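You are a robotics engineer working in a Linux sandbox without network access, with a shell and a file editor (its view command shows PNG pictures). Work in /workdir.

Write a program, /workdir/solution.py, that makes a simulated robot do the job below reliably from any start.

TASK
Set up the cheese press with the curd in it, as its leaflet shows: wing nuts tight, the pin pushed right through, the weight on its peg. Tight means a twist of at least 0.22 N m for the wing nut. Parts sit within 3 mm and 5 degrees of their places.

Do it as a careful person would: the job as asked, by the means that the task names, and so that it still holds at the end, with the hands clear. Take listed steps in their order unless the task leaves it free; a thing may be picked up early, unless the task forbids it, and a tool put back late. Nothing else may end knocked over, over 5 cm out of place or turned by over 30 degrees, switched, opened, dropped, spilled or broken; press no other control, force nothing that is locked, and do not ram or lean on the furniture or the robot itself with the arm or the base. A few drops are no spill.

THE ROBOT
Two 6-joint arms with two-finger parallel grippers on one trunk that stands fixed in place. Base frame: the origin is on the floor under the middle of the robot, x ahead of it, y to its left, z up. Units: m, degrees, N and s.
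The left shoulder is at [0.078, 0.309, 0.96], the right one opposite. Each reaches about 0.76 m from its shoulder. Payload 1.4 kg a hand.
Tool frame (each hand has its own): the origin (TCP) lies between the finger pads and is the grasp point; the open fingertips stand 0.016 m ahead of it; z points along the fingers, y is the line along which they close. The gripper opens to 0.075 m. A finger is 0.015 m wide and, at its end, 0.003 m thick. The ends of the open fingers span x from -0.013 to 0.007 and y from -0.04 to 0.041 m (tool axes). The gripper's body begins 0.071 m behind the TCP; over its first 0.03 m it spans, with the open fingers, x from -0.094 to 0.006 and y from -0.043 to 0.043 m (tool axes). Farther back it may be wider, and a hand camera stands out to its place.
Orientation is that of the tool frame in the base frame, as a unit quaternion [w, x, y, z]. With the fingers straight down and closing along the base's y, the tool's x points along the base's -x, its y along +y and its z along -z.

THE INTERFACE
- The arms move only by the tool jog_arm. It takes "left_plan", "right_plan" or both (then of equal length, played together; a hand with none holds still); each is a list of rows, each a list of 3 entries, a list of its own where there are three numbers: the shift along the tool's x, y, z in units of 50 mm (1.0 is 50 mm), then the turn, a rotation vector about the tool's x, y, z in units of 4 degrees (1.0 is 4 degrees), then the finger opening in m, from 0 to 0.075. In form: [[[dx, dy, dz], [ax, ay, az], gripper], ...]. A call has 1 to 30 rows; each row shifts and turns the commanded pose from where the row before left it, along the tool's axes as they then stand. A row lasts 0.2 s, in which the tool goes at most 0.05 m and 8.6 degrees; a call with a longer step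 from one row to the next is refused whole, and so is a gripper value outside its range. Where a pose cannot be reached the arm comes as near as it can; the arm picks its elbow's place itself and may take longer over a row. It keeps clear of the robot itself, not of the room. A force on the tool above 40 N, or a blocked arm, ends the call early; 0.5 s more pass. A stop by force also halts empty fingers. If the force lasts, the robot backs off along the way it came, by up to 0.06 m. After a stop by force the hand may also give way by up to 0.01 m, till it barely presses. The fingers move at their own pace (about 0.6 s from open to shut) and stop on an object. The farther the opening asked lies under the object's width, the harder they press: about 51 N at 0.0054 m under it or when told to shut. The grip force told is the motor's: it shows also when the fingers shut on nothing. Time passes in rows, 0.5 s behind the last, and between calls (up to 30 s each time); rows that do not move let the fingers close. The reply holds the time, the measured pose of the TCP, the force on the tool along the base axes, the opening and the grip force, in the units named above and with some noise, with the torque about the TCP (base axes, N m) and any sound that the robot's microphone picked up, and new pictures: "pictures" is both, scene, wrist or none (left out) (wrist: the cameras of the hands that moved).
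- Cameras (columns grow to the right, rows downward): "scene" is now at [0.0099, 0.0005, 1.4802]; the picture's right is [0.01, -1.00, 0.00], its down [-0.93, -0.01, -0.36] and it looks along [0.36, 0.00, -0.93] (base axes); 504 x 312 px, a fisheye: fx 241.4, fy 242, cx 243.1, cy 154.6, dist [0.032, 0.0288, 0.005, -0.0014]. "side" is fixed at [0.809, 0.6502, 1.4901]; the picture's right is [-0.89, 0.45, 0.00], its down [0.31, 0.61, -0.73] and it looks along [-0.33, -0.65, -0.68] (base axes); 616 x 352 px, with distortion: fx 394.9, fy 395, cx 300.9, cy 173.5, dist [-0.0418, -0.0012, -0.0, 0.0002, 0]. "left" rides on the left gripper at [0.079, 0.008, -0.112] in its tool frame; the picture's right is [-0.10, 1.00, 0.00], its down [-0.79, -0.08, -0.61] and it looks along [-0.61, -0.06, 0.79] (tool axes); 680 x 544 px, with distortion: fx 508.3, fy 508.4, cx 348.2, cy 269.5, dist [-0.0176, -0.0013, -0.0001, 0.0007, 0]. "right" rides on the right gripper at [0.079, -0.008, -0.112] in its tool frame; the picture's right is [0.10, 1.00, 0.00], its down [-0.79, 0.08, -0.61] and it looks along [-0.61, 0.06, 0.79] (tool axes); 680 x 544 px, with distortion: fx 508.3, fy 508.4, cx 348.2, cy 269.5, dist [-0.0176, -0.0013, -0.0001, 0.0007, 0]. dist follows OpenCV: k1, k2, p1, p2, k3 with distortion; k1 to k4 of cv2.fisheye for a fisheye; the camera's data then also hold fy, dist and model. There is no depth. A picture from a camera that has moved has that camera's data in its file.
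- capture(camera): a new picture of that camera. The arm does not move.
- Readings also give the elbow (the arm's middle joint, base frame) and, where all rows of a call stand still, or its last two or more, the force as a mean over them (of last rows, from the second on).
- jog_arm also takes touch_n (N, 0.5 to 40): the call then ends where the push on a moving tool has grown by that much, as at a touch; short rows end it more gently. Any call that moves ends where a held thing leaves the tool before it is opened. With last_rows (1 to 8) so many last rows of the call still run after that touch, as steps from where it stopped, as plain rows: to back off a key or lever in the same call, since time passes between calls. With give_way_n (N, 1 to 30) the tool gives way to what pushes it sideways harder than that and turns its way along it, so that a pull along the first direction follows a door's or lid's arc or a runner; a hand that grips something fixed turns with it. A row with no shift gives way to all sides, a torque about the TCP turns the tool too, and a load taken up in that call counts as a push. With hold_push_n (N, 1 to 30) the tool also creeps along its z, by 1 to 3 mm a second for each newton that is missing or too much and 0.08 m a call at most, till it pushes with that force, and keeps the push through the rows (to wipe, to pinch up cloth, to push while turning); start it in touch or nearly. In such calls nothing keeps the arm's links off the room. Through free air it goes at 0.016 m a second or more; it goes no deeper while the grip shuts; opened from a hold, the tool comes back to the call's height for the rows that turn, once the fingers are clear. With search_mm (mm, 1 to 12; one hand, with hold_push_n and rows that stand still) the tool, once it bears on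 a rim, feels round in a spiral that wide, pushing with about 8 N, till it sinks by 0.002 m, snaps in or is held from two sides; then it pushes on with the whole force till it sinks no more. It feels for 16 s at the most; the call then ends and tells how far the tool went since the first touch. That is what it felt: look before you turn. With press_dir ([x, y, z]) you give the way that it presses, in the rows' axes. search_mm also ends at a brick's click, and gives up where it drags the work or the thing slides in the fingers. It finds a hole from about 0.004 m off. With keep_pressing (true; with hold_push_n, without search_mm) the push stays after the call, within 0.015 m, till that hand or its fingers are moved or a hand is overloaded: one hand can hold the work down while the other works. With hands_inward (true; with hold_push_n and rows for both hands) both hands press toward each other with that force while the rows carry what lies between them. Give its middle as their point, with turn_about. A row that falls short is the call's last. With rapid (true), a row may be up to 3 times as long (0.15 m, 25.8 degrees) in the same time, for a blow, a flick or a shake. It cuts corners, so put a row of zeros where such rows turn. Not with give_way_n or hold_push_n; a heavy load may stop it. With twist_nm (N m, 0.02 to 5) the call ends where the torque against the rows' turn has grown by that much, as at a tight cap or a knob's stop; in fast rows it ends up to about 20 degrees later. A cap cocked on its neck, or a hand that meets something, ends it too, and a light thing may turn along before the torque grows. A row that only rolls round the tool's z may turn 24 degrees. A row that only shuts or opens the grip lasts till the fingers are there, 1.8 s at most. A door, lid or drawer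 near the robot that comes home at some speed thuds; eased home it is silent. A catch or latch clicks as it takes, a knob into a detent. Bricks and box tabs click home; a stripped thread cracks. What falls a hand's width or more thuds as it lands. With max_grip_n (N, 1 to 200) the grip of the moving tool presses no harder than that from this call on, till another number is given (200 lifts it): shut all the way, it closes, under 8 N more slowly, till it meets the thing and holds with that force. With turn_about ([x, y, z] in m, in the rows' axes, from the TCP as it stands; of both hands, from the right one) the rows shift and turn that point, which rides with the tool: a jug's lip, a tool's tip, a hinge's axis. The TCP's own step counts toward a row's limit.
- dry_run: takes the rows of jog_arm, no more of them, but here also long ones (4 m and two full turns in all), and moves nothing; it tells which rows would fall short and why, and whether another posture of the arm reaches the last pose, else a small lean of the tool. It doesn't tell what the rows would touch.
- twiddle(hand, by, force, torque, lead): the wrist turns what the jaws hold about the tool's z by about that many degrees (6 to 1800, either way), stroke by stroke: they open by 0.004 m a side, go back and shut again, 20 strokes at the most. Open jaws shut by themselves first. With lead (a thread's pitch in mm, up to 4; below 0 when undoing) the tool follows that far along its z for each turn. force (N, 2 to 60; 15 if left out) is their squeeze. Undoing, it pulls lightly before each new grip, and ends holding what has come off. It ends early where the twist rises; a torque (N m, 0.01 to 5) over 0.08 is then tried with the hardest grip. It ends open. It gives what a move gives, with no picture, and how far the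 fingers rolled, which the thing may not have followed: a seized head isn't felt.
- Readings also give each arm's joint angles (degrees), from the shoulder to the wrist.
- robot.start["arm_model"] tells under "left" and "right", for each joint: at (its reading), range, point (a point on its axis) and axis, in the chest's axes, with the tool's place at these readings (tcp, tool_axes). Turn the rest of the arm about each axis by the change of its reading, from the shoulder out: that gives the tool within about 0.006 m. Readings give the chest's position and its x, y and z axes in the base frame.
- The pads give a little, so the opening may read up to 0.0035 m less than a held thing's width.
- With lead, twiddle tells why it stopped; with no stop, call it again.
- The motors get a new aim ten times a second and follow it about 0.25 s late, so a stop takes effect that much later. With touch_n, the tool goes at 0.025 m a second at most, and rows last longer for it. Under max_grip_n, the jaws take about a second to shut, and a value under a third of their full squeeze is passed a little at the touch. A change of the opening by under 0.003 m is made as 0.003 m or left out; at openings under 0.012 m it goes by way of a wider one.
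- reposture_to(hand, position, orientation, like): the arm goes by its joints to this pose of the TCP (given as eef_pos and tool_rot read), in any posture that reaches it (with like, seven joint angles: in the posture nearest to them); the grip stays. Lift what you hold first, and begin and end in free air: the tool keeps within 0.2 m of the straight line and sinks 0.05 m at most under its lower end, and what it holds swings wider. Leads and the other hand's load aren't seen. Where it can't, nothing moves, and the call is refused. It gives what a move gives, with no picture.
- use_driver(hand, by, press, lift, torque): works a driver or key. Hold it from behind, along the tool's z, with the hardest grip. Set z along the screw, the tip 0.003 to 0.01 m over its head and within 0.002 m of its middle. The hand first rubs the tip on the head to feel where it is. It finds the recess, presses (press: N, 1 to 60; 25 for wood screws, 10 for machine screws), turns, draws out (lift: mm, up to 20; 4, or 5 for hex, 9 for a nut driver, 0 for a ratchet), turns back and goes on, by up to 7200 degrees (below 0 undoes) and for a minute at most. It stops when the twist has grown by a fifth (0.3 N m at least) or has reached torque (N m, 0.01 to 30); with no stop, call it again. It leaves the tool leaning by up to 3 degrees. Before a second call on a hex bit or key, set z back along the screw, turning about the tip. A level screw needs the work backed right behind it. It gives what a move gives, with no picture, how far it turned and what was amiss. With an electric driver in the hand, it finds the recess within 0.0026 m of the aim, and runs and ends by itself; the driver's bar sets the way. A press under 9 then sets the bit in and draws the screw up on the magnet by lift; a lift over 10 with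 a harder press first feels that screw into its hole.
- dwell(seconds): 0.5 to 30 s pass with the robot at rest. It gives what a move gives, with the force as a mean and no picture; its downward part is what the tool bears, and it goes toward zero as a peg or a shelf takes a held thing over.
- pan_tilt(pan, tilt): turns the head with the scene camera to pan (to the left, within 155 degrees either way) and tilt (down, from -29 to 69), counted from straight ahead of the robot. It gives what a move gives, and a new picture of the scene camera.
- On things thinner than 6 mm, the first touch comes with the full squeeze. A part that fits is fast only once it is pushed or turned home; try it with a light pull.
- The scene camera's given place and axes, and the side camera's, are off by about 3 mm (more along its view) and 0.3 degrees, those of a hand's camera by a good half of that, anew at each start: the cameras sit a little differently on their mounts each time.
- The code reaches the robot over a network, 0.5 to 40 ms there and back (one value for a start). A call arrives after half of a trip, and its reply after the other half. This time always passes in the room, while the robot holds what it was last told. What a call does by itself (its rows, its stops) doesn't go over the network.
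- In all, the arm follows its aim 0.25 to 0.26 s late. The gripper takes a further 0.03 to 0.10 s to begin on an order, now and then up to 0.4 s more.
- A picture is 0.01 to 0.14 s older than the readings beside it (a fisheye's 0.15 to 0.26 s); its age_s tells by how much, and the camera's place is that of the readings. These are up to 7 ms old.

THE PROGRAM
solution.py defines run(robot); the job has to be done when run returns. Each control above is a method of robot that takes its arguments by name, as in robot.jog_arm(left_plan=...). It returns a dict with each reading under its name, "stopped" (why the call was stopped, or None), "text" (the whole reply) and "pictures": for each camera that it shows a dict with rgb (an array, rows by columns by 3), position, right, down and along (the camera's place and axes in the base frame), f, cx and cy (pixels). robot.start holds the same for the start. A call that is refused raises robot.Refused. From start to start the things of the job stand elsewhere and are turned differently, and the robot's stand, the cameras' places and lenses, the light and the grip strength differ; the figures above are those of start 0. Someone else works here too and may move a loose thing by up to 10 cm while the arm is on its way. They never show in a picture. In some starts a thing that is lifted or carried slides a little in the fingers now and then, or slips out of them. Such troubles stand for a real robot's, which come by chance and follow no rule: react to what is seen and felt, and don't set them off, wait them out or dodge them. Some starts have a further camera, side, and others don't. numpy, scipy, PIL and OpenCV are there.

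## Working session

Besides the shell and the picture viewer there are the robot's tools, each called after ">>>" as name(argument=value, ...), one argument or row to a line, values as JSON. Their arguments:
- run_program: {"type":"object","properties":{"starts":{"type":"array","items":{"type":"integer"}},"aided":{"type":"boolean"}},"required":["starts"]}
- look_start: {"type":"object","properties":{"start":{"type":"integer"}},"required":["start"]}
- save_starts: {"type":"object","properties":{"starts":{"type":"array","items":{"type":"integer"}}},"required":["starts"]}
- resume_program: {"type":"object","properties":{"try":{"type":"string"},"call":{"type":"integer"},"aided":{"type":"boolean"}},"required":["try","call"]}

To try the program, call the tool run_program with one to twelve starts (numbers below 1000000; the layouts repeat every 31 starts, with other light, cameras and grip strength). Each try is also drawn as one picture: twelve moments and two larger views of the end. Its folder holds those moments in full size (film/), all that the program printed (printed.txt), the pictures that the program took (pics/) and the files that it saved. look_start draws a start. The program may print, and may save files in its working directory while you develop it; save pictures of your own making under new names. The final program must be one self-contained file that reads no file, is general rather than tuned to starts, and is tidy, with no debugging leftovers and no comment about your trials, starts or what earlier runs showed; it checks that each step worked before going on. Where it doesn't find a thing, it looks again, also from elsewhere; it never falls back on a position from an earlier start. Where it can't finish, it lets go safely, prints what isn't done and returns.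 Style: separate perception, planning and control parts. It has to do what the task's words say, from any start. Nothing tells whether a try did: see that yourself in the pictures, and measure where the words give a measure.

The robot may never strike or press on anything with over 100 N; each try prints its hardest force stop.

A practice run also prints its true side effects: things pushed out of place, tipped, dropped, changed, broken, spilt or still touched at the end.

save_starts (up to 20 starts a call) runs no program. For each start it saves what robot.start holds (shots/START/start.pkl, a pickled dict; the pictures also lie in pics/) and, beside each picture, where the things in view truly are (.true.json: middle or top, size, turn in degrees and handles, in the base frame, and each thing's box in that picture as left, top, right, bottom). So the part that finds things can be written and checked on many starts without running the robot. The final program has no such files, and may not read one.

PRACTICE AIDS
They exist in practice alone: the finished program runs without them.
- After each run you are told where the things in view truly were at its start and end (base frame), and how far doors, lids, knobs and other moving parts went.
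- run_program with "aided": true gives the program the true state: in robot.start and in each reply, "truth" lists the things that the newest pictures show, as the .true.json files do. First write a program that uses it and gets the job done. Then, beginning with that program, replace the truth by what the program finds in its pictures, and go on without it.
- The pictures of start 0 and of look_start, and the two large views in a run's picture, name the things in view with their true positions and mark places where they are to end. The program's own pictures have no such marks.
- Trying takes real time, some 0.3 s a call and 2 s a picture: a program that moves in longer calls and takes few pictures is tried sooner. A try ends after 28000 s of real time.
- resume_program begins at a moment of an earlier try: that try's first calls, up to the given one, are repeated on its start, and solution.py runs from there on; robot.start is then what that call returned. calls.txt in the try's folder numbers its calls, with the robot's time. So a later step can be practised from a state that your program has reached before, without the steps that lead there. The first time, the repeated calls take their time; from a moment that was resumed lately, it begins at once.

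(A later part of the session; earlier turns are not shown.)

```bash
cd /workdir && cat src/70_rig* src/90_job*
```

```text
# ======================================================================================
# Control
# ======================================================================================

class Friction:
    """By how much each joint's command has to pass its aim: a droop, and a lead the way it is heading."""

    def __init__(self):
        self.value = np.array([[0, -0.2, -0.2, 0, 0, 0], [0.43, 1.1, 1.05, 0.8, 0.82, 0.88]]).T * DEG
        self.doubt = np.tile(np.diag([0.3, 0.2]) ** 2, (6, 1, 1))

    def wander(self, share):
        self.doubt += min(share, 1) * np.diag([0.2, 0.07]) ** 2

    def learn(self, heading, lag, noise):
        """Takes in what the joints lag behind after a move, or after a hum without heading; noise is in degrees."""
        self.wander(0.08)
        rows = np.c_[np.abs(heading) if heading.any() else np.ones(6), heading]
        spread = (self.doubt @ rows[..., None])[..., 0]
        gain = spread / (np.sum(spread * rows, axis=1) + noise ** 2)[:, None]
        self.value += gain * np.clip(lag, -1.5 * DEG, 1.5 * DEG)[:, None]
        self.doubt -= gain[:, :, None] * spread[:, None]

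    def droop(self):
        return self.value[:, 0]

    def lead(self):
        return self.value[:, 1].clip(0.15 * DEG, 2.2 * DEG)


class Stroke:
    """The last stretch to a pose of the tool.

    Friction lets a joint that hardly moves stop anywhere. So the hand turns a little while its foci
    go straight along the way: then every joint keeps moving, and the stroke ends alike each time.
    """

    LEAST = np.array([0.6, 1.4, 1.4, 1.1, 1.1, 1.1]) * DEG
    TURNS = grid(*[np.linspace(-4, 4, 13) * DEG] * 3)

    def __init__(self, chain, tool, way, foci, length):
        self.way, self.focus, self.length, self.turn = way, foci.mean(axis=0), length, self.TURNS
        last, first, farthest = (chain.solve(self.before(tool, length * count)) for count in range(3))
        aside = norm(np.cross(np.cross(self.TURNS[:, None], spin(tool, foci - self.focus)), way)).max(axis=1)
        moves = np.minimum(np.abs(last - first), np.sign(last - first) * (first - farthest))
        costs = (np.sum(np.clip(1 - moves / self.LEAST, 0, 1.3) ** 2, axis=1) + (aside / 0.003) ** 2
                 + (norm(self.TURNS) / (14 * DEG)) ** 2 + 9 * (chain.spare(farthest) < 2 * DEG))
        self.turn = self.TURNS[np.argmin(np.nan_to_num(costs, nan=np.inf))]

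    def before(self, tool, distance):
        """The tool's pose that far before the end."""
        return shift(-self.way * distance) @ turn(-self.turn * distance / self.length, carry(tool, self.focus)) @ tool


class Arm:
    """Turns wanted joint angles into rows.

    Friction keeps each joint behind its command, so the command leads by that much. A hum shakes the
    joints free of it, which lets a part find its own way along a fit.
    """

    STIFFNESS = np.array([80, 80, 80, 10, 10, 10.0])
    HUM = np.array([2.7, 2.4, -2.2, -2.7, 2.8, 2.7])

    def __init__(self, start, hand):
        self.hand, self.limb, self.friction = hand, Limb(start, hand), Friction()
        self.chain, self.reckoned = self.limb.chain, self.limb.reckoned
        self.heading, self.play = np.zeros(6), np.zeros(6)
        self.opening, self.burden, self.posture = WIDE_OPEN, 0, None
        self.note(start)
        self.rest_command()

    def note(self, reading):
        read = self.reckoned.solve(read_tool(reading, self.hand))
        told = np.array(reading[self.hand + "_joint angles"])[Chain.JOINTS] * DEG
        read = read if np.abs(read - told).max() < DEG else told
        last, self.gap = self.posture, reading[self.hand + "_finger_gap"]
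        self.posture = Posture(self.limb, read, self.play, self.gap)
        if last:
            error, moved = self.posture.error, effort(last.read, read)
            error.centre = last.error.centre * np.exp(-(moved / 0.8) ** 2)
            error.value = error.centre + (last.error.value - last.error.centre) * np.exp(-moved / 1.5)
            self.friction.wander(moved)

    def rest_command(self):
        """After a stop the robot's command is where the arm stands."""
        self.command = self.posture.read.copy()
        self.command_pose = self.reckoned.tool(self.command)

    def joints(self):
        return self.posture.joints()

    def tool(self):
        return self.posture.pose()

    def reaching(self, tools):
        joints = self.chain.solve(tools)
        if np.min(self.chain.spare(joints)) < -2 * DEG:
            raise Trouble(f"the {self.hand} arm does not reach")
        return joints

    def as_far_as(self, tools, spare):
        """Postures for a run of poses, up to the first that leaves the joints less than this to spare."""
        path = self.chain.solve(tools)
        return path[np.logical_and.accumulate(self.chain.spare(path) > spare)]

    def line(self, first, last, step):
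        """Postures a step apart on the hand's straight way from one pose to another."""
        length = max(norm((last - first)[:3, 3]), 0.1 * norm(rotation_vector(last @ inverse(first))))
        return self.reaching(between(first, last, np.linspace(0, 1, int(length / step) + 2)[1:]))

    def exerting(self, joints, force, at, torque=(0, 0, 0)):
        """The extra lead with which the arm exerts a force at a point, and a torque."""
        return self.chain.screws(joints).T @ np.r_[force, np.cross(at, force) + torque] / self.STIFFNESS

    def command_for(self, joints, heading):
        """The command that brings the joints to these true angles, each heading this way or standing."""
        self.heading, self.play = heading, np.where(heading, heading, self.play)
        self.aim = joints - self.limb.bend(joints - self.joints() + self.posture.read, self.play) - self.posture.error.value
        return (self.aim + self.friction.droop() + self.friction.lead() * heading
                + self.exerting(joints, Z * self.burden, self.chain.tool(joints)[:3, 3]))

    def rows_to(self, command, least=1):
        """Rows from the present command to a new one."""
        command, count = command.clip(*(self.chain.limits + [0.01, -0.01]).T), least
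        while True:
            poses = self.reckoned.tool(np.linspace(self.command, command, count + 1))
            poses[0] = self.command_pose
            steps = inverse(poses[:-1]) @ poses[1:]
            shifts, turns = steps[:, :3, 3], rotation_vector(steps)
            size = max(norm(shifts).max() / 0.048, norm(turns).max() / (8.3 * DEG))
            if size <= 1:
                break
            count = max(count + 1, int(count * size))
        self.command, self.command_pose = command, poses[-1]
        return [[(s / 0.05).tolist(), (t / (4 * DEG)).tolist(), self.opening] for s, t in zip(shifts, turns)]

    def glide_rows(self, path, extras=None):
        """Rows through true joint angles; extras are added to the lead."""
        rows, reached = [], self.joints()
        for joints, extra in zip(path, np.zeros(len(path)) if extras is None else extras):
            moving = np.abs(joints - reached) > 0.08 * DEG
            rows += self.rows_to(self.command_for(joints, np.sign(joints - reached) * moving) + extra)
            reached = np.where(moving, joints, reached)
        return rows + self.still(1)

    def stroke_rows(self, first, last):
        """Rows that bring the joints to rest at one posture and then, all together, to another."""
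        heading = np.sign(last - first)
        rows = self.glide_rows([first]) + self.rows_to(self.command_for(first, heading))
        return rows + self.rows_to(self.command_for(last, heading), 3) + self.still(2)

    def centres(self, tools):
        """The commands about which the arm hums to be at these poses."""
        self.play = np.zeros(6)
        return np.array([self.command_for(joints, np.zeros(6)) for joints in self.reaching(tools)])

    def hum_rows(self, centres, size, to_come=0):
        """Rows that shake about each command in turn; that fades unless there are more beats to come."""
        beats = to_come + np.arange(len(centres))[::-1]
        shakes = np.outer(np.minimum(size, 0.45 + 0.11 * beats) * (-1) ** beats, self.HUM * self.friction.lead())
        return [row for command in (*(centres + shakes), centres[-1]) for row in self.rows_to(command)]

    def wriggle_rows(self, tool, centre, force):
        """Rows that keep up a force at a point while the hand twists to and fro about the force's line."""
        angles = 15 * DEG * np.tile([0.5, 1, 0.5, 0, -0.5, -1, -0.5, 0], 3)
        path = self.reaching(turn(unit(force) * angles[:, None], centre) @ tool)
        return self.glide_rows(path, [self.exerting(joints, force, centre) for joints in path])

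    def scrub_rows(self, joints, heading, focus, way, push, sideways):
        """Rows that keep pushing along the way while a sideways force of these sizes goes round."""
        across = unit(np.cross(way, Z if abs(way[2]) < 0.7 else X))
        forces = push * way + sideways[:, None] * (rotation(way * np.arange(len(sideways))[:, None] * 60 * DEG) @ across)
        command = self.command_for(joints, heading * [0, 1, 1, 0, 0, 0])
        return [row for force in forces for row in self.rows_to(command + self.exerting(joints, force, focus))]

    def learn(self, noise):
        """To be called after a move through free air."""
        self.friction.learn(self.heading, self.aim - self.posture.read, noise)

    def still(self, count):
        return [[[0, 0, 0], [0, 0, 0], self.opening]] * count


class Rig:
    """The robot's calls, with the latest readings kept in the arms."""

    def __init__(self, robot):
        self.robot, self.reading = robot, robot.start
        self.arms = {hand: Arm(robot.start, hand) for hand in HANDS}
        self.lenses = {hand: Lens(robot.start["pictures"][hand]) for hand in HANDS}

    def postures(self):
        return {hand: arm.posture for hand, arm in self.arms.items()}

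    def note(self, reading):
        self.reading = reading
        for arm in self.arms.values():
            arm.note(reading)

    def send(self, plans, may_stop=False, **options):
        """Plays the rows of one arm, or of both together; tells why the robot ended them early, if it did."""
        count = max(map(len, plans.values()))
        plans = {arm: rows + arm.still(count - len(rows)) for arm, rows in plans.items()}
        for first in range(0, count, 30):
            call = {arm.hand + "_plan": rows[first:first + 30] for arm, rows in plans.items()}
            try:
                self.note(self.robot.jog_arm(**call, pictures="none", **options))
                reason = self.reading["stopped"] or "out of reach" in self.reading["text"] and "out of reach"
            except self.robot.Refused as refusal:
                reason = str(refusal)
            if reason:
                for arm in plans:
                    arm.rest_command()
                    self.anchor(arm)
                if not may_stop:
                    raise Trouble(f"a move was stopped: {reason}")
                return reason
        return ""

    def anchor(self, arm):
        """Rows only tell steps. This gives the robot the pose itself from which the next ones are meant to start."""
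        x, y, z, w = Rotation.from_matrix(arm.command_pose[:3, :3]).as_quat()
        with contextlib.suppress(self.robot.Refused):
            self.note(self.robot.reposture_to(hand=arm.hand, position=arm.command_pose[:3, 3].tolist(),
                                              orientation=[w, x, y, z], like=np.insert(arm.command / DEG, 2, 0).tolist()))

    def ease(self, arm, first, last, step=0.003, size=1.0):
        """A straight move that gives way to a light touch."""
        shares = np.r_[np.linspace(0, 1, len(arm.line(first, last, step)) + 1)[1:], np.ones(7)]
        centres = arm.centres(between(first, last, shares))
        for beats in np.array_split(np.arange(len(shares)), 1 + (len(shares) - 1) // 28):
            self.send({arm: arm.hum_rows(centres[beats], size, len(shares) - 1 - beats[-1])})

    def settle(self, arm, tool):
        """A short and exact move through free air."""
        for _ in range(3):
            self.ease(arm, arm.tool(), tool, 0.003, 1.2)
            arm.learn(0.15)
            if norm((arm.tool() - tool)[:3, 3]) < MM:
                break

    def travel(self, arm, stops):
        """A long move through free air, which slows down at its end."""
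        last = stops[-2] if len(stops) > 1 else arm.joints()
        ease = min(0.5, 0.04 / (effort(last, stops[-1]) + 1e-9))
        self.send({arm: arm.glide_rows([*stops[:-1], stops[-1] + (last - stops[-1]) * ease, stops[-1]])})
        if np.abs(arm.friction.droop() + arm.aim - arm.posture.read)[:3].max() > 1.2 * DEG:
            self.anchor(arm)
            arm.friction.wander(1)
        arm.learn(0.5)

    def glide(self, arm, tool, step=0.008):
        """A straight move of the hand."""
        self.send({arm: arm.glide_rows(arm.line(arm.tool(), tool, step)) + arm.still(1)})

    def advance(self, arm, vector, step=0.005):
        """Shifts the hand by a vector, or as much of it as the arm reaches."""
        tools = shift(np.linspace(0, vector, int(norm(vector) / step) + 2)[1:]) @ arm.tool()
        self.send({arm: arm.glide_rows(arm.as_far_as(tools, -2 * DEG)) + arm.still(1)})

    def stroke(self, arm, stroke, tool, short=0):
        """Makes the stroke to a pose, or rehearses it in free air, ending this far short of the pose."""
        ends = arm.reaching(np.array([stroke.before(tool, short + stroke.length), stroke.before(tool, short)]))
        self.send({arm: arm.stroke_rows(*ends)})
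        if short:
            arm.learn(0.1)

    def scrub(self, arm, tool, focus, way, push):
        """Rubs a part round on the rim that it has met, so that it slips into the fit."""
        self.send({arm: arm.scrub_rows(arm.reaching(tool), arm.heading, carry(tool, focus), way, push,
                                      np.linspace(0.9, 1.3, 12))})

    def wind(self, arm, axis, angle, step, twist):
        """Turns the hand clockwise about an axis, following a thread; True if it meets this twist on the way."""
        centre, way = axis[:3, 3], -axis[:3, 2]
        turns = way * np.linspace(0, angle, int(angle / step) + 2)[1:, None]
        path = arm.as_far_as(shift(turns * PITCH * MM / (2 * np.pi)) @ turn(turns, centre) @ arm.tool(), 2 * DEG)
        rows = arm.glide_rows(path, [arm.exerting(joints, way, centre) for joints in path])
        return "torque" in self.send({arm: rows}, may_stop=True, twist_nm=twist)

    def grip(self, arm, opening, force=None):
        arm.opening = opening
        self.send({arm: arm.still(3)}, **({"max_grip_n": force} if force else {}))

    def relax(self, arm):
        """Stops pressing on what the hand touches."""
        self.send({arm: arm.rows_to(arm.command_for(arm.joints(), np.zeros(6)))})

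    def look(self, hand):
        picture = self.robot.capture(camera=hand)["pictures"][hand]
        return View(picture, self.arms[hand].limb.camera, self.postures())

    def look_from_head(self, pan, tilt):
        self.note(self.robot.pan_tilt(pan=pan, tilt=tilt))
        self.note(self.robot.dwell(seconds=0.5))
        picture = self.robot.capture(camera="scene")["pictures"]["scene"]
        return View(picture, Frame(read_camera(picture), spread_of(4, 0.35)), self.postures())


# ======================================================================================
# The job
# ======================================================================================

class Job:
    """The leaflet's steps, each checked and tried again if it goes wrong."""

    TRIES = 5
    HEAD_TURNS = ((0, 62), (8, 55), (-8, 68))

    def __init__(self, robot):
        self.hands, self.seats = Hands(robot), seats()
        self.rig, self.scene = self.hands.rig, self.hands.scene
        self.done = self.mishaps = 0

    def steps(self):
        """Pairs of a step's name and of what does it."""
        means = {"nut": ("tightening", self.tighten), "pin": ("pushing through", self.push_through),
                 "weight": ("hanging", self.hang)}
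        steps = [("finding the parts", self.survey), ("clearing the base", self.clear_base),
                 ("bringing the base within reach", self.bring_base)]
        for seat in self.seats:
            doing, step = means.get(seat.kind, ("fitting", self.install))
            steps.append((f"{doing} the {seat.kind}", functools.partial(step, seat)))
        return steps + [("taking the hands clear", self.hands.park)]

    def attempt(self, name, step):
        for _ in range(self.TRIES):
            try:
                step()
                return True
            except (Trouble, ValueError) as trouble:
                print(f"While {name}: {trouble}.")
                self.mishaps += 1
                self.recover()
        return False

    def recover(self):
        """Empties and parks the hands, and finds the press again."""
        for _ in range(3):
            try:
                self.hands.disengage()
                if self.done:
                    self.find_base()
                for hand, arm in self.hands.arms.items():
                    if self.scene.held(hand):
                        self.hands.unload(arm)
                return self.hands.park()
            except (Trouble, ValueError) as trouble:
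                print(f"While clearing up: {trouble}.")

    # ---- Finding things ----

    def survey(self):
        hands, scene = self.hands, self.scene
        scene.unseen_height = 0.16
        hands.park()
        head_view = self.rig.look_from_head(*self.HEAD_TURNS[self.mishaps % 3])
        scene.learn_table(head_view)
        scene.learn_things(head_view, hands.look_round(8))
        if not scene.all("base"):
            raise Trouble("the base is not to be seen")
        scene.unseen_height = 0
        for thing in scene.things:
            thing.recentre()

    def review(self):
        """Looks over the whole table again, for what has been missed, moved or dropped."""
        self.hands.park()
        self.scene.unseen_height = 0.12
        try:
            views = self.hands.look_round(7)
        finally:
            self.scene.unseen_height = 0
        self.scene.review(views)

    def find(self, kind, place):
        """The loose part of a kind that lies nearest to a place, seen from close by."""
        for _ in range(3):
            for thing in sorted(set(self.scene.all(kind)) & set(self.scene.loose()), key=lambda t: norm(t.middle() - place)):
                if self.hands.inspect(thing, 0.04) or self.hands.inspect(thing, 0.14):
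                    return thing
                self.scene.things.remove(thing)
            self.review()
        raise Trouble(f"the {kind} is not to be seen")

    def find_base(self):
        base, = self.scene.all("base")
        if not any(self.hands.inspect(base, radius) for radius in (0.06, 0.15, 0.15)):
            raise Trouble("the base is not to be seen")

    # ---- The steps ----

    def clear_base(self):
        """Puts aside what lies on the base."""
        for kind, place in [(thing.kind, thing.middle()) for thing in self.scene.on_base()]:
            thing = self.find(kind, place)
            mover = Mover(self.scene, self.hands.parked(), thing)
            stage = mover.staging()
            take, = mover.takes(thing.pose()[None], stage)
            if take.hand and thing in self.scene.on_base():
                if not self.hands.pick(thing, take):
                    raise Trouble(f"the {kind} has been moved")
                self.hands.put_down(self.hands.arms[take.hand], stage)

    def bring_base(self):
        base, = self.scene.all("base")
        drag = Drag(self.scene, base)
        for _ in range(12):
            for rod, way, after in drag.plan(self.scene.loose()):
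                take = drag.grasp(self.hands.parked(), rod, way, after)
                if take.hand:
                    break
            else:
                return
            self.hands.drag(base, take, way, after)
            self.hands.park()
            self.find_base()

    def fetch(self, seat):
        """Takes a part in a way in which it reaches its seat; tells the arm that holds it."""
        hands, scene = self.hands, self.scene
        host = scene.all(seat.host)[0]
        place = carry(host.pose(), seat.pose[:3, 3])
        for _ in range(6):
            thing = self.find(seat.kind, place)
            take, goal = Mover(scene, hands.parked(), thing).plan(goal_of(seat, host.pose()))
            if hands.pick(thing, take):
                if goal.exact:
                    return hands.arms[take.hand]
                hands.put_down(hands.arms[take.hand], goal)
            place = thing.middle()
        raise Trouble(f"the {seat.kind} cannot be brought to its place")

    def install(self, seat):
        """Brings a part into its seat, unless an earlier try has left it there."""
        hands, (base,) = self.hands, self.scene.all("base")
        base.assume(levelled(base.pose()), STANDING)
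        if seat.tried and hands.examine(seat):
            return
        arm = self.fetch(seat)
        hands.present(arm, seat)
        (hands.insert_pin if seat.kind == "pin" else hands.insert)(arm)
        hands.leave(arm)

    def tighten(self, seat):
        """Screws a nut down, and tries the other one again, under which the bridge may have settled."""
        self.install(seat)
        for rod in [other for other in reversed(self.seats) if other.kind == "nut" and other.thing]:
            turning = Turning(self.scene, self.hands.parked(), rod)
            if not any(self.hands.screw(rod.thing, *turning.take(rod.thing)) for _ in range(100)):
                raise Trouble("a nut does not get tight")

    def checks(self, seat):
        """Fits a part, and then yields it each time that it has been looked at again."""
        if not seat.tried:
            self.install(seat)
        for _ in range(5):
            self.install(seat)
            yield seat.thing
        raise Trouble(f"the {seat.kind} does not get right to its place")

    def take_round(self, part, pinches):
        for take in takes_round(self.scene, self.hands.parked(), part, pinches):
            self.scene.failed_takes.append(part.pose() @ take.take)
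            return take
        raise Trouble(f"no hand gets round the {part.kind}")

    def push_through(self, seat):
        for pin in self.checks(seat):
            if seat.lift() < THROUGH:
                return
            if seat.lift() < IN_SPAN:
                self.hands.squeeze_pin(seat, self.take_round(pin.parent, [squeezing(seat.lift())]))
                continue
            take, = Mover(self.scene, self.hands.parked(), pin).takes(pin.pose()[None], goal_of(seat, pin.parent.pose()))
            if take.hand:
                self.hands.resume_pin(seat, take)

    def hang(self, seat):
        """The lever has play in its fork, so it is swung to the middle by its weight."""
        for weight in self.checks(seat):
            base = self.scene.all("base")[0].pose()
            aside = carry(inverse(base), weight.middle())[1]
            if abs(aside) < 0.0025:
                return
            self.hands.swing_lever(weight, self.take_round(weight, PINCHES["weight"]), -aside * base[:3, 1])


def run(robot):
    job = Job(robot)
    steps = job.steps()
    while job.done < len(steps) and job.attempt(*steps[job.done]):
        job.done += 1
    if job.done < len(steps):
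        print("Not done: " + ", ".join(name for name, _ in steps[job.done:]) + ".")
    else:
        print("The press is set up.")
```

```bash
cd /workdir && sed -n 1,330p src/52_moves.py
```

```text
class Pinch:
    """A way to take a part, in millimetres: where, along which line the fingers close, how wide it
    is there, and how far the fingertips pass that place. The hand may come from any side of that
    line, up to a lean from the part's z, or only at one pitch. A skewed pinch comes turned about the
    part's length, and rolls the part more or less straight."""

    def __init__(self, point, closing, width, bite, cost=0, margin=9, skew=0, exact=True, lean=180, pitch=None):
        self.point, self.width, self.cost, self.exact = np.array(point) * MM, width * MM, cost, exact
        self.opening = min(WIDE_OPEN, (width + 2 * margin) * MM)
        self.closing = unit(closing)
        first = unit(np.cross(closing, X if abs(closing[2]) else Z))
        ways = rotation(self.closing * np.arange(0, 360, 15)[:, None] * DEG) @ first
        ways, self.skew = ways[angle_between(ways, -Z) < (lean + 1) * DEG], abs(skew)
        axes = np.array([np.c_[np.cross(y, z), y, z] for y in both(self.closing) for z in ways])
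        axes = axes[np.isclose(axes[:, 2, 0], -np.sin(pitch * DEG))] if pitch else axes
        self.holds = pose_of(axes, self.point + axes[..., 2] * (bite * MM - FINGERTIP))
        self.takes = turn(X * skew * DEG, self.point) @ self.holds

    @functools.cache
    def clear_of(self, shape):
        """Which of the takes bring the open hand round the part without touching it."""
        probes = hand_probes(self.opening)
        gaps = [shape.distance(carry(self.takes, probes - Z * back)).min(axis=1) for back in np.linspace(0, BACK, 4)]
        return np.flatnonzero(np.min(gaps, axis=0) > 2 * MM)


def skewed(point, closing, width, bite, cost=3, margin=9, skews=(-38, -20, 20, 38)):
    return [Pinch(point, closing, width, bite, cost + abs(skew) / 10, margin, skew, False) for skew in skews]


def peg_pinches(cost):
    return [Pinch((LEVER_PEG, 0, 31), rotation(Z * yaw * DEG) @ X, 8, bite, cost + abs(yaw) / 40 + extra, exact=False, lean=lean)
            for yaw in (0, -30, 30, -60, 60, 90) for bite, extra, lean in ((6, 0, 90), (3, 0.5, 30), (0.5, 1, 60), (-1.5, 2, 45))]


def edge_pinches(x):
    """Skewed across a lever that lies on its side; the higher fingertip passes its edge by the overlap."""
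    return [Pinch((x, 0, 11), Z, 22, overlap + 13 * np.sin((abs(skew) - 32.5) * DEG),
                  9 - overlap + abs(skew) / 10 + abs(x) / 40, 3.5 + abs(skew) / 14, skew, False)
            for skew in (-36, -24, -13, 13, 24, 36) for overlap in (5.5, 2.7)]


PINCHES = {
    "base": [Pinch((0, 0, z), Y, 8, 13, z / 12, 12) for z in (60, 80, 95, 110)],
    "dish": [Pinch((0, 48.7, 13), Y, 3, 6, margin=6), Pinch((0, 48.5, 15), Y, 3, 4, 1.5, 7),
             *skewed((0, 48.7, 14), Y, 3, 5, 3, 8, (-15, -25, -35))],
    "mould": [Pinch((0, 0, 38), Y, 67, 10), Pinch((31.7, 0, 44), X, 4, 8, 4)],
    "curd": [Pinch((0, 0, 32), Y, 54, 5, cost, lean=45, pitch=pitch) for pitch, cost in ((30, 0), (45, 3), (15, 5))]
    + [Pinch((0, 0, z), Y, 54, 8, cost, exact=False) for z, cost in ((28, 0), (20, 4))],
    "follower": [Pinch((0, 0, 21), Y, 28, 6), Pinch((0, 0, 7), Y, 58, 4, 4, 7, exact=False)],
    "pillar": [Pinch((0, 0, 72), Y, 26, 9), Pinch((0, 0, 55), Y, 26, 8, 1, 6), Pinch((0, 0, 82), Y, 26, 5, 2, 6)],
    "bridge": [Pinch((x, 0, 10), Y, 38, 6, abs(x + 5) / 30) for x in (-45, -5, 25, -70, 65)]
    + [Pinch((PIVOT[0], 0, 48), Y, 31, 10, 1), Pinch((10, 0, 8), Z, 16, 8, 2, exact=False)]
    + [Pinch((PIVOT[0], y, 48), X, 22, 8, 2) for y in both(11.5)],
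    "nut": [Pinch((0, 0, 7), rotation(Z * yaw * DEG) @ Y, 17, 4.5, abs(yaw) / 20) for yaw in (0, -25, 25)]
    + [Pinch((0, 0, 13), X, 37, 5, 4, exact=False), Pinch((0, 0, 5.5), Z, 11, 5, 3, 6, exact=False),
       *[Pinch((x, 0, 8), Y, 17, 3, 2.5 + abs(x), 5, exact=not x) for x in (0, 3)],
       Pinch((16, 0, 14), Y, 3.4, 3, 5, 6, exact=False)],
    "plunger": [Pinch((0, 0, 51), Y, 22, 6.5), Pinch((0, 0, 51), Y, 22, 4.5, 1.5, 5),
                Pinch((0, 0, 28), Y, 14, 4, 3, 6, exact=False)],
    "lever": [Pinch((x, 0, 13), Y, 14, 8, abs(x - 10) / 40) for x in (-30, 10, 50, 80)]
    + [Pinch((x, 0, 11), Z, 22, 4.5, 2 + abs(x) / 40, exact=False) for x in (0, -40, 40, -90, 75)]
    + [Pinch((x, 0, 13), Y, 14, 8, 4, exact=False) for x in (-70, -100)]
    + [Pinch((x, 0, 20), Y, 14, 4, 4 + abs(x) / 100, 6, exact=False) for x in (-100, -60, 0, 70)]
    + peg_pinches(4) + [Pinch((LEVER_PEG, 0, z), X, 8, 2, 6, 6, exact=False) for z in (37, 40)]
    + [pinch for x in (0, -80, 75) for pinch in skewed((x, 0, 14), Y, 14, 5, 3 + abs(x) / 40) + edge_pinches(x)],
    "pin": [Pinch((0, 0, 12), Y, 16, 5.5), Pinch((0, 0, 12), X, 18.6, 5.5, 0.5), Pinch((0, 0, 12), X, 18.6, 4, 2, 5),
            Pinch((0, 0, -9.5), Z, 55, 3, 4, 7, exact=False)]
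    + [Pinch((0, 0, z), X, 6, bite, 7 - bite, 7, exact=False) for z, bite in ((-14, 4), (-29, 4), (-32, 2))],
    "weight": [Pinch((0, 0, 16), Y, 44, 9), Pinch((0, 0, 16), Y, 44, 8, 1.5, 5)],
}
NUT_PINCHES = [Pinch((0, 0, 7), Y, 17, 4.5), Pinch((0, 0, 13), X, 37, 5, 1), Pinch((0, 0, 8.5), Y, 17, 3, 2),
               *[Pinch((0, 0, 7), rotation(Z * yaw * DEG) @ Y, 17, 4.5, 3) for yaw in both(25)]]
LEVELLING_PINCHES = peg_pinches(0) + [Pinch((x, 0, 13), Y, 14, 7, 1.5) for x in (55, 78)]
SQUEEZE = {"base": 20, "mould": 13, "curd": 4.8, "lever": 40, "pin": 18, "weight": 45}
BURDEN = {"weight": 3.2, "curd": 0.9, "dish": 1, "bridge": 1, "mould": 0.6, "lever": 0.5}
STAGE_RESTS = {"pillar": [-Z, X], "plunger": [X - 0.08 * Z], "nut": [-Z, Y]}
BACK = 0.045
FIRM_TWIST = 0.27
LAST_TURN = PITCH * MM
PIN_PUSH = 2.6
AT_LEVER, IN_LEVER, IN_SPAN, IN_CHEEK, THROUGH = np.array([29.5, 25, 20, 12.5, 1.5]) * MM
STANDING = spread_of([6, 6, 0.3], [0.25, 0.25, 4])
SEATED = spread_of([0.9, 0.9, 0.3], [0.15, 0.15, 0.35])
ON_THREAD = spread_of([0.3, 0.3, 1], [0.5, 0.5, 12])
IN_FORK = spread_of([2, 1, 0.15], [0.3, 0.05, 1])
PINNED = spread_of([0.3, 0.6, 0.3], [0.5, 0.8, 1.5])


class Seat:
    """Where a part belongs on another, in millimetres.

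    The part comes from the way and is this deep in its fit when it sits; one stroke takes it in by its
    entry. A snug fit is felt for with a push, in newtons. The foci are what has to meet the fit, and the
    slack tells how little it matters if they are off. A drop is a height from which the part may be let go.
    Left to itself, the part makes the turn of its tipping, and may stick at any of the lifts.
    """

    def __init__(self, kind, host, place, depth, entry=0.7, push=0, foci=((0, 0, 0),), way=Z, drops=(0,), slack=1,
                 spread=SEATED, tipping=np.eye(4), lifts=(0,)):
        self.kind, self.host, self.way, self.depth, self.entry = kind, host, way, depth * MM, entry * MM
        self.push, self.slack, self.spread, self.tipping = push, slack, spread, tipping
        self.pose = pose_of(rotation(align(Z, way)), np.array(place) * MM)
        self.foci, self.drops = np.array(foci) * MM, np.array(drops) * MM
        self.turns = symmetries("dish" if kind in ROUND + ("nut", "pin") else kind)
        self.guesses = shift(np.outer(lifts, way) * MM) @ tipping @ self.pose
        if len(lifts) > 1:
            self.guesses = (self.guesses[:, None] @ self.turns[:24 // len(symmetries(kind))]).reshape(-1, 4, 4)
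        self.thing, self.tried = None, False

    def lift(self):
        """How far the part in this seat still has to go."""
        return (self.thing.local() - self.pose)[:3, 3] @ self.way


def seats():
    """The leaflet's steps in their order."""
    bridge, nut, lever = BRIDGE_TOP - 16, BRIDGE_TOP + THREAD, np.subtract(PIVOT, LEVER_HOLE)
    return [Seat("dish", "base", (PRESS_AXIS, 0, DECK), 7, 7.5),
            Seat("mould", "dish", (0, 0, 4), 4, 4.5),
            Seat("curd", "mould", (0, 0, 3), 49, 27, drops=(22, 26, 30), spread=spread_of([2, 2, 0.5], 0.5)),
            Seat("follower", "mould", (0, 0, 43), 9, 9.5),
            *[Seat("pillar", "base", (x, 0, DECK), ROD_TOP - DECK, push=2.5) for x in RODS],
            Seat("bridge", "base", (PRESS_AXIS, 0, bridge), ROD_TOP - bridge, push=2.5,
                 foci=grid(both(ROD_SPAN), [0], [0])),
            *[Seat("nut", "base", (x, 0, nut), ROD_TOP - nut, push=2.5, spread=ON_THREAD, lifts=-np.arange(THREAD + 1))
              for x in RODS],
            Seat("plunger", "bridge", (0, 0, -19), 35, push=2.5),
            Seat("lever", "bridge", (lever[0], 0, lever[1]), 22, 6, foci=[(LEVER_HOLE[0], 0, 0)], slack=(1.5, 1, 1),
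                 spread=IN_FORK, tipping=turn(Y * 2.75 * DEG, (0.009, 0, 0.039))),
            Seat("pin", "bridge", (PIVOT[0], -15.5, PIVOT[1]), 37, 7, foci=[(0, 0, -37)], way=-Y,
                 spread=spread_of([0.3, 1.5, 0.3], [0.5, 15, 0.5]), lifts=np.arange(0, 34, 1.5)),
            Seat("weight", "lever", (LEVER_PEG, 0, 22), 16, push=1.5)]


def seat_of(kind):
    return next(seat for seat in seats() if seat.kind == kind)


def tool_costs(space, stations, gap):
    """How awkward each run of tool poses is; infinite where it is out of reach or blocked.

    The first two poses of a run are checked for room, with the fingers this far apart. The hand's body sways
    more than the fingertips do, and needs more of it.
    """
    costs = np.full(stations.shape[:-3], np.inf)
    index = np.nonzero(stations[..., 0, 2, 2] < 0.15)
    joints = space.chain.solve(stations[index])
    spare = space.chain.spare(joints).min(axis=1)
    radius = norm((stations[index][:, 0, :3, 3] - space.chain.foot)[:, :2])
    keep = (spare > 3 * DEG) & (radius > 0.2) & (np.abs(joints[:, 0, 0]) < 85 * DEG)
    index, joints, spare = tuple(i[keep] for i in index), joints[keep], spare[keep]
    probes = hand_probes(gap)
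    shares = np.interp(probes[:, 2], [-0.06, -0.01], [0.4, 1])
    room = space.room(joints[:, 0], probes, shares)
    room[room > GRAZE] = np.minimum(room[room > GRAZE], space.room(joints[room > GRAZE, 1], probes, shares))
    tilt = angle_between(stations[index][:, 0, :3, 2], -Z)
    costs[index] = (np.interp(spare / DEG, [3, 10, 25], [4, 1, 0]) + (tilt / (50 * DEG)) ** 2
                    + np.interp(joints[..., 2].min(axis=1) / DEG, [27, 40, 52], [4, 2, 0])
                    + ((joints[:, 0, 4] - 90 * DEG) / (45 * DEG)) ** 2 + (joints[:, 0, 5] / (140 * DEG)) ** 2
                    + np.interp(room, [GRAZE, 0.003, 0.007, 0.015], [20, 5, 2, 0], left=np.inf))
    return costs


def pick_costs(space, poses, takes, opening):
    """A table by take and by pose of the part; a take like one that has failed costs more."""
    tools = poses @ takes[:, None]
    costs = tool_costs(space, np.stack([tools, tools @ shift(-Z * BACK), shift(Z * BACK) @ tools], axis=2), opening)
    for failed in space.scene.failed_takes:
        costs += 3 * (norm((tools - failed)[..., :3, 3]) < 0.015) * (norm(norm((tools - failed)[..., :3, :3])) < 0.5)
    return costs


def place_costs(space, goals, holds, width, stroke):
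    """A table by hold and by goal; the part comes in over the stroke."""
    tools = goals @ holds[:, None]
    stations = np.stack([tools, shift(stroke) @ tools, tools @ shift(-Z * 0.035)], axis=2)
    return tool_costs(space, stations, min(WIDE_OPEN, width + 0.01))


class Goal:
    """The poses in which a part may be put down, what each costs, and the stroke that leads there."""

    def __init__(self, poses, stroke, costs=0, exact=False):
        self.poses, self.stroke, self.costs, self.exact = poses, stroke, costs, exact

    def table(self, space, holds, width):
        return place_costs(space, self.poses, holds, width, self.stroke) + self.costs


def takes_round(scene, postures, part, pinches, hands=HANDS):
    """The takes with which a hand gets round a part of the press, the best first."""
    takes, turns = [], symmetries(part.kind)
    for hand, pinch in itertools.product(hands, pinches):
        tools = pinch.takes[pinch.clear_of(part.shape)]
        costs = pick_costs(Space(scene, hand, postures, [part], scene.press()), part.pose() @ turns, tools, pinch.opening)
        takes += [Take(pinch.cost + costs[row, column], hand, pinch, tools[row], turns[column])
                  for row, column in np.argwhere(costs < np.inf)]
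    return sorted(takes, key=lambda take: take.cost)


def squeezing(lift):
    """The pinch with one finger on the pin's head and one behind the fork, clear of where the tip comes out."""
    width = 49 + lift / MM
    return Pinch((PIVOT[0], 15.5 - width / 2, PIVOT[1]), Y, width, -4.5, margin=7, skew=4, lean=60)


class Levelling:
    """The takes with which a hand can hold the lever while the other one pushes the pin."""

    def __init__(self, scene, postures, hand):
        lever, = scene.all("lever")
        self.chain, self.pusher = (scene.limbs[side].chain for side in (hand, other_than(hand)))
        self.takes = takes_round(scene, postures, lever, LEVELLING_PINCHES, [hand])
        self.joints = self.chain.solve(lever.pose() @ np.reshape([take.take for take in self.takes], (-1, 4, 4)))

    def table(self, pushing):
        """Costs by posture of the arm that pushes and by take."""
        apart = self.pusher.apart(pushing, self.chain, self.joints)
        return [take.cost for take in self.takes] + np.interp(apart, [0.035, 0.045, 0.08], [100, 4, 0])

    def best(self, pushing):
        if not self.takes:
            raise Trouble("no hand can hold the lever")
        return self.takes[np.argmin(self.table(pushing[None])[0])]


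class PinGoal(Goal):
    """There has to be room to twist the pin, and for the other hand to hold the lever."""

    def __init__(self, *args, **options):
        super().__init__(*args, **options)
        self.levellings = {}

    def table(self, space, holds, width):
        costs, helper = super().table(space, holds, width), other_than(space.limb.hand)
        costs = np.max([np.roll(costs, turns, axis=1) for turns in (-1, 0, 1)], axis=0)
        if helper not in self.levellings:
            self.levellings[helper] = Levelling(space.scene, space.postures, helper)
        rows, columns = np.nonzero(costs < np.inf)
        pushing = space.chain.solve(shift(self.stroke / 2) @ self.poses[columns] @ holds[rows])
        costs[rows, columns] += self.levellings[helper].table(pushing).min(axis=1, initial=100) / 2
        return costs


def goal_of(seat, host_pose):
    way = spin(host_pose, seat.way)
    poses = shift(way * seat.drops[:, None])[:, None] @ host_pose @ seat.pose @ seat.turns
    return (PinGoal if seat.kind == "pin" else Goal)(poses.reshape(-1, 4, 4), way * (seat.depth + 0.015 - seat.drops[0]),
                                                     np.repeat(seat.drops / 0.008, len(seat.turns)), exact=True)


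class Docking:
    """A held part on its way into its seat; its lift is how far it still has to go."""

    def __init__(self, space, thing, host, seat, width):
        self.thing, self.host, self.seat, self.trim = thing, host, seat, np.zeros(3)
        goal = goal_of(seat, host.pose())
        costs = goal.table(space, inverse(thing.local())[None], width)[0]
        if thing is seat.thing:
            costs += 100 * norm(rotation_vector(goal.poses @ inverse(thing.pose(space.postures))))
        if costs.min() == np.inf:
            raise Trouble(f"the {thing.kind} does not reach its place as it is held")
        drop, turned = divmod(np.argmin(costs), len(seat.turns))
        self.home, self.drop, self.eyes = seat.pose @ seat.turns[turned], seat.drops[drop], [thing.parent]

    def way(self):
        """The direction out of the seat."""
        return spin(self.host.pose(), self.seat.way)

    def pose(self, lift):
        return self.host.pose() @ shift(self.seat.way * lift) @ self.home

    def tool(self, lift):
        return self.pose(lift) @ inverse(self.thing.local())

    def offsets(self, postures):
        """How far each focus is from its place: along the way, and to the side."""
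        pose = inverse(self.host.pose()) @ self.thing.pose(postures)
        offsets = carry(pose, self.seat.foci) - carry(self.home, self.seat.foci)
        lifts = offsets @ self.seat.way
        return lifts, offsets - np.outer(lifts, self.seat.way)

    def errors(self, postures):
        """The part's lift, how far it is off to the side, and its tilt."""
        lifts, aside = self.offsets(postures)
        tilt = angle_between(self.thing.pose(postures)[:3, 2], self.pose(0)[:3, 2])
        return lifts.mean(), norm(aside / self.seat.slack).max(), tilt

    def leeway(self, lift, least):
        """How far off to the side the part may be seen; deep in a snug fit it is in line even so."""
        return max(least, min(self.seat.depth - lift, 0.007)) if self.seat.push else least

    def missed(self, postures, rng):
        """The part has not gone in: the next stroke is aimed against the miss, and a little elsewhere."""
        miss = self.offsets(postures)[1].mean(axis=0).clip(-2 * MM, 2 * MM)
        self.trim = self.trim / 2 + spin(self.host.pose(), np.cross(self.seat.way, rng.normal(0, 0.3 * MM, 3)) - miss / 3)

    def settle(self, postures):
        """The part is let go: it stays about where it is held, but straight and, unless it is the pin, down on its seat."""
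        lifts, aside = self.offsets(postures)
        off = self.seat.way * lifts.mean() if self.seat.kind == "pin" else np.clip(aside.mean(axis=0) / 2, -MM, MM)
        self.thing.assume(self.seat.tipping @ shift(off) @ self.home, self.seat.spread, self.host,
                          self.seat.foci.mean(axis=0))

    def sights(self, others):
        """Places just off the part and off the others, where they are about to meet; of a bare rod also its foot."""
        def skin(bodies):
            return np.vstack([carry(pose, shape.skin[:, 0] + 0.003 * shape.skin[:, 1]) for shape, pose in bodies])

        part, press = [(self.thing.shape, self.pose(self.seat.depth))], [(t.shape, t.pose()) for t in others]
        found, foci = [], carry(self.pose(self.seat.depth), self.seat.foci)
        for points, facing in ((skin(part), press), (skin(press), part)):
            gaps = np.min([shape.distance(carry(inverse(pose), points)) for shape, pose in facing], axis=0)
            found.append(points[np.argsort(gaps + 0.3 * norm(points[:, None] - foci).min(axis=1))[:80:2]])
        if self.seat.kind == "pillar":
            found.append(carry(self.pose(0.003), grid(*[np.linspace(-0.03, 0.03, 6)] * 2, [0])))
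        return np.vstack(found)


class Take:
    """A hand's pinch on a part: the tool's pose in the part's axes, and the part's turn that the pinch counts from."""

    def __init__(self, cost, hand=None, pinch=None, tool=np.eye(4), turned=np.eye(4)):
        self.cost, self.hand, self.pinch, self.take, self.turned = cost, hand, pinch, turned @ tool, turned

    def attach(self, thing, tool, gap):
        """The fingers have shut on the part: they centre it, turn it to their pads, and squash the curd."""
```

```bash
cd /workdir && sed -n 330,570p src/52_moves.py
```

```text
        """The fingers have shut on the part: they centre it, turn it to their pads, and squash the curd."""
        pose, pinch = inverse(tool) @ thing.pose() @ self.turned, self.pinch
        closing = spin(pose, pinch.closing)
        roll = align(closing, Y * np.sign(closing[1])) * (0.7 if pinch.skew else 1)
        pose = turn(roll, carry(pose, pinch.point)) @ pose
        pose = shift(-Y * carry(pose, pinch.point)[1]) @ pose
        droop = max(5 if pinch.width < 0.005 else 1.5, 1.5 + pinch.skew / 3)
        thing.assume(pose, spread_of([2.5, 1, 2.5], [droop, 5, 2]), self.hand, inverse(pose)[:3, 3])
        thing.shape = squashed_curd(gap) if thing.kind == "curd" else thing.shape


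class Mover:
    """Chooses the hand and the pinch that bring a part to a goal, by way of the table if need be."""

    def __init__(self, scene, postures, thing):
        self.scene, self.postures, self.thing, self.kind = scene, postures, thing, thing.kind
        self.turns, self.placings = symmetries(thing.kind), {}

    def placing(self, hand, pinch, goal, rows):
        """For these holds of a pinch, the cost of the best way to the goal."""
        costs = self.placings.setdefault((hand, pinch, goal), np.full(len(pinch.holds), np.nan))
        new = rows[np.isnan(costs[rows])]
        if len(new):
            space = Space(self.scene, hand, self.postures, [self.thing], self.scene.press())
            costs[new] = goal.table(space, pinch.holds[new], pinch.width).min(axis=1)
        return pinch.cost + costs[rows]

    def takes(self, poses, goal):
        """For each pose of the part, the best take that brings it to the goal."""
        best, turned = [Take(np.inf)] * len(poses), (poses[:, None] @ self.turns).reshape(-1, 4, 4)
        for pinch, hand in itertools.product(PINCHES[self.kind], HANDS):
            if pinch.cost >= max(take.cost for take in best) or goal.exact and not pinch.exact:
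                continue
            rows = pinch.clear_of(SHAPES[self.kind])
            if goal.exact:
                rows = rows[self.placing(hand, pinch, goal, rows) < np.inf]
            space = Space(self.scene, hand, self.postures, [self.thing], self.scene.things)
            costs = pick_costs(space, turned, pinch.takes[rows], pinch.opening)
            rows, costs = (table[costs.min(axis=1) < np.inf] for table in (rows, costs))
            costs = (costs + self.placing(hand, pinch, goal, rows)[:, None]).reshape(-1, len(poses), len(self.turns))
            for i in np.flatnonzero(costs.min(axis=(0, 2), initial=np.inf) < [take.cost for take in best]):
                row, column = divmod(np.argmin(costs[:, i]), len(self.turns))
                best[i] = Take(costs[:, i].min(), hand, pinch, pinch.takes[rows[row]], self.turns[column])
        return best

    def lies_free(self, space, pose, ground, ease):
        """Whether the part has a free and level place; with an ease under 1 it may be tight, or jut over an edge."""
        scene, points = self.scene, carry(pose, SHAPES[self.kind].sparse)
        rim, foot = ((outline[:, None, :2] + grid(*[both(0.012)] * 2)).reshape(-1, 2)
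                     for outline in (points, ease * points + (1 - ease) * points.mean(axis=0)))
        return (min(foot[:, 0].min() - scene.table.near, scene.table.left - foot[:, 1].max()) > 0.03
                and scene.ground(foot).min() == scene.ground(rim).max() == ground
                and space.distance(np.maximum(points, [-1, -1, TABLE_TOP + 0.03])).min() > 0.029 * ease)

    def places(self, count):
        """Places that a hand near the part reaches; the other hand reaches many of them too."""
        scene, feet = self.scene, np.array([self.scene.limbs[hand].chain.foot for hand in HANDS])
        cells = scene.cells(0.006)
        radii, heights = norm(cells - feet[:, None, :2]), scene.ground(cells)
        near = (np.equal(HANDS, self.thing.parent) if self.thing.parent in HANDS
                else norm((feet - self.thing.middle())[:, :2]) < 0.76)
        odds = ((radii.min(axis=0) > 0.27) & (radii.min(axis=0) < 0.58) & np.any(radii[near] < 0.66, axis=0)
                & (heights < TABLE_TOP + 0.02)) * np.where(radii.max(axis=0) < 0.64, 5, 1)
        return scene.rng.choice(np.c_[cells, heights], count, p=odds / odds.sum())

    def stages(self, count, downs=None):
        """Poses in which the part may be put down, and what it costs that some of them are tight."""
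        rests = [resting(self.kind, down) for down in downs or STAGE_RESTS.get(self.kind, RESTS[self.kind][:1])]
        space = Space(self.scene, "left", self.postures, [self.thing, *self.scene.all("board")])
        rng, poses, eases = self.scene.rng, [], []
        for place in self.places(4000):
            pose = shift(place) @ turn(Z * rng.uniform(0, 2 * np.pi)) @ rests[rng.integers(len(rests))]
            free = functools.partial(self.lies_free, space, pose, place[2])
            ease = max(itertools.takewhile(free, (0.45, 0.7, 1)), default=0)
            if ease == 1 or ease and eases.count(ease) < count / 2:
                poses.append(pose)
                eases.append(ease)
            if eases.count(1) == count:
                break
        if not poses:
            raise Trouble(f"there is no room to put the {self.kind} down")
        return np.array(poses), 16 * (1 - np.array(eases, float))

    def staging(self, onward=None):
        """The goal of putting the part down: anywhere, or where it can be taken on to a further goal."""
        if onward and not onward.exact:
            poses, costs = self.stages(60, RESTS["lever"] if self.kind == "lever" else None)
        else:
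            poses, costs = self.stages(400 if onward and self.kind not in ROUND else 60)
        costs += [take.cost + 3 for take in self.takes(poses, onward)] if onward else 0
        best, turns = np.argsort(costs)[:45 if self.kind in ROUND else 150], self.turns[::2 if self.kind in ROUND else 1]
        return Goal((poses[best, None] @ turns).reshape(-1, 4, 4), Z * 0.03, np.repeat(costs[best], len(turns)))

    def as_held(self):
        """The goal of lowering the part to the table without turning it upright."""
        poses, costs = self.stages(200, [-self.thing.pose(self.postures)[2, :3]])
        return Goal(poses, Z * 0.03, costs)

    def plan(self, goal):
        """The first take, and the goal to which it goes: the given one, or a stage on the way there."""
        plans = []
        for good_enough in (11, 40, np.inf):
            with contextlib.suppress(Trouble):
                goal = self.staging(goal) if plans else goal
                plans.append((self.takes(self.thing.pose()[None], goal)[0], goal))
            if min(take.cost for take, _ in plans) < good_enough:
                return min(plans, key=lambda plan: plan[0].cost)
        raise Trouble(f"no hand can take the {self.kind}")


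def thread_left(nut):
    return nut.local()[2, 3] - BRIDGE_TOP * MM


class Turning:
    """Strokes that screw a nut down, from what each hold costs at each yaw of the nut on the base."""

    STEP, STEPS = 10 * DEG, 36

    def __init__(self, scene, postures, seat):
        down = scene.all("base")[0].pose() @ seat.pose @ shift(-Z * THREAD * MM)
        poses, self.takes = down @ turn(-Z * self.STEP * np.arange(self.STEPS)[:, None]), []
        for hand, pinch in itertools.product(HANDS, NUT_PINCHES):
            holds = pinch.holds[(pinch.holds[:, 2, 2] < -0.45) & (pinch.holds[:, :3, 1] @ pinch.closing > 0)]
            tools = poses @ holds[:, None]
            costs = tool_costs(Space(scene, hand, postures, [seat.thing], scene.press()),
                               np.stack([tools, tools @ shift(-Z * (BACK + 0.015))], axis=2), pinch.opening)
            self.takes += [Take(row + pinch.cost, hand, pinch, hold) for row, hold in zip(costs, holds)]

    def take(self, nut):
        """The take that begins the next stroke, and the angle from there to the stroke's end.

        The tips of the wings will do while the nut runs freely, but they slip from the fingers as it gets tight.
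        """
        options = []
        for take, flip in itertools.product(self.takes, symmetries("nut")):
            first, past = divmod(-np.arctan2(*(nut.local() @ flip)[1::-1, 0]), self.STEP)
            worst = np.maximum.accumulate(np.roll(take.cost, -int(first))[:self.STEPS // 2 + 2])[2:]
            worst = worst + 30 * (thread_left(nut) < LAST_TURN) * (take.pinch.width > 0.03)
            angles = self.STEP * (2 + np.arange(len(worst))) - past
            best = np.argmin((worst + 8) / angles)
            options.append((Take((worst[best] + 8) / angles[best], take.hand, take.pinch, take.take, flip), angles[best]))
        take, angle = min(options, key=lambda option: option[0].cost)
        if take.cost == np.inf:
            raise Trouble("no hand can turn the nut")
        return take, angle


def levelled(pose):
    """The nearest pose that stands flat on the table."""
    return pose_of(rotation(Z * np.arctan2(pose[1, 0], pose[0, 0])), [*pose[:2, 3], TABLE_TOP])


def rod_tops(base):
    return carry(base, np.array([(x, 0, ROD_TOP) for x in RODS]) * MM)


class Drag:
    """Pulls at a rod that bring the base to where the hands can work on it."""

    GYRATION = 0.13
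    PIN_AND_PEG = np.array([(-71, -60, 0), (129, 0, 0)]) * MM

    def __init__(self, scene, base):
        self.scene, self.base = scene, base
        rim = base.shape.edges[:, 0]
        self.rim = thinned(rim[np.isclose(rim[:, 2], 4 * MM)], 0.015) + Z * 0.002
        self.arms = np.array([limb.chain.foot[:2] for limb in scene.limbs.values()])

    def costs(self, poses):
        """How poorly the base stands at each pose: rods, pin or peg far from their arms, a foot at the table's edge,
        or small parts so near that the press would be in the way of taking them."""
        rods = norm(rod_tops(poses)[..., None, :2] - self.arms).min(axis=-1)
        pin, peg = np.moveaxis(carry(poses, self.PIN_AND_PEG)[..., :2], -2, 0)
        pusher = (pin[..., 1] < peg[..., 1]).astype(int)
        beyond = [*rods.T - 0.42, np.abs(norm(pin - self.arms[pusher]) - 0.425) - 0.12, norm(peg - self.arms[1 - pusher]) - 0.65]
        beyond += [0.8 * (0.07 - self.base.shape.solids[0].distance(carry(inverse(poses), thing.middle())))
                   for thing in self.scene.loose() if thing.kind in ("nut", "plunger", "pin", "weight")]
        return (np.sum(np.maximum(beyond, 0) ** 2, axis=0) / 0.03 ** 2
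                + (np.maximum(0.008 - self.footing(poses), 0) / 0.002) ** 2)

    def footing(self, poses):
        """How far the nearest foot is from the table's edge."""
        return carry(poses, FEET * MM)[..., 0].min(axis=-1) - self.scene.table.near

    def gaps(self, poses, things):
        points = carry(poses, self.rim)
        gaps = [t.shape.distance(carry(inverse(t.pose()), points + Z * up)) for t in things for up in (0, 0.014)]
        return np.min(gaps + [self.scene.room_distance(points + Z * 0.03)], axis=(0, -1))

    def pulls(self, pose, things):
        """For both rods and many directions: rod, shift and the base's pose after each step of the pull."""
        rods, angles = grid(np.array(RODS) * MM, np.arange(0, 360, 12) * DEG).T
        ways, poses = np.c_[np.cos(angles), np.sin(angles), 0 * rods], np.tile(pose, (len(rods), 1, 1))
        least, step, found = np.clip(self.gaps(pose, things) - 0.5 * MM, -0.003, 0.012), 0.01, []
        for count in range(1, 25):
            arms = np.cross(Z, poses[:, :3, 0] * rods[:, None])
            swing = np.sum(arms * ways, axis=1) * step / (self.GYRATION ** 2 + rods ** 2)
            poses = shift(ways * step - arms * swing[:, None]) @ turn(Z * swing[:, None], poses[:, :3, 3]) @ poses
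            free = (self.gaps(poses, things) > (least if count > 1 else least - 0.002)) & (self.footing(poses) > min(0.014, self.footing(pose)))
            rods, ways, poses = rods[free], ways[free], poses[free]
            found += [(rod, way * step * count, after) for rod, way, after in zip(rods, ways, poses) if count > 1]
            if not free.any():
                break
        return found

    def grasp(self, postures, rod, way, after):
        """The best take of a rod for a pull."""
        best, about, first = Take(np.inf), shift(X * rod) @ symmetries("dish"), self.base.pose()
        swings = turn(np.outer([0, 0.4, 0.8, 1.2], rotation_vector(after @ inverse(first))), carry(first, X * rod)) @ first
        for hand, pinch in itertools.product(HANDS, PINCHES["base"]):
            space = Space(self.scene, hand, postures, [], [self.base])
            costs = pinch.cost + pick_costs(space, first @ about, pinch.takes, pinch.opening)
            rows, columns = np.nonzero(costs < min(best.cost, 30))
            takes, later = about[columns] @ pinch.takes[rows], []
            for share, swung in ((0.5, swings[:3]), (1, swings[2:])):
                space = Space(self.scene, hand, postures, [self.base], [self.base])
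                space.bodies += [(self.base.shape, shift(way * share) @ pose, space.nearer) for pose in swung]
                later.append(pick_costs(space, (shift(way * share) @ first)[None], takes, pinch.opening)[:, 0])
            costs = costs[rows, columns] + np.maximum(*later)
            if costs.size and costs.min() < best.cost:
                best = Take(costs.min(), hand, pinch, takes[np.argmin(costs)])
        return best

    def plan(self, things):
        """Pulls worth making, the best first, looking one pull ahead."""
        now, pulls = self.costs(self.base.pose()), self.pulls(self.base.pose(), things)
        if now < 1 or not pulls:
            return []
        costs = self.costs(np.array([after for *_, after in pulls])) + [3 * norm(way) for _, way, _ in pulls]
        if costs.min() > 1.5:
            for i in {*np.argsort(costs)[:6], *self.scene.rng.permutation(len(pulls))[:14]}:
                ahead = [after for *_, after in self.pulls(pulls[i][2], things)] + [pulls[i][2]]
                costs[i] = min(costs[i], self.costs(np.array(ahead)).min() + 1 + 0.02 * costs[i])
        return [pulls[i] for i in np.argsort(costs)[:30] if costs[i] < now - 0.5]
```

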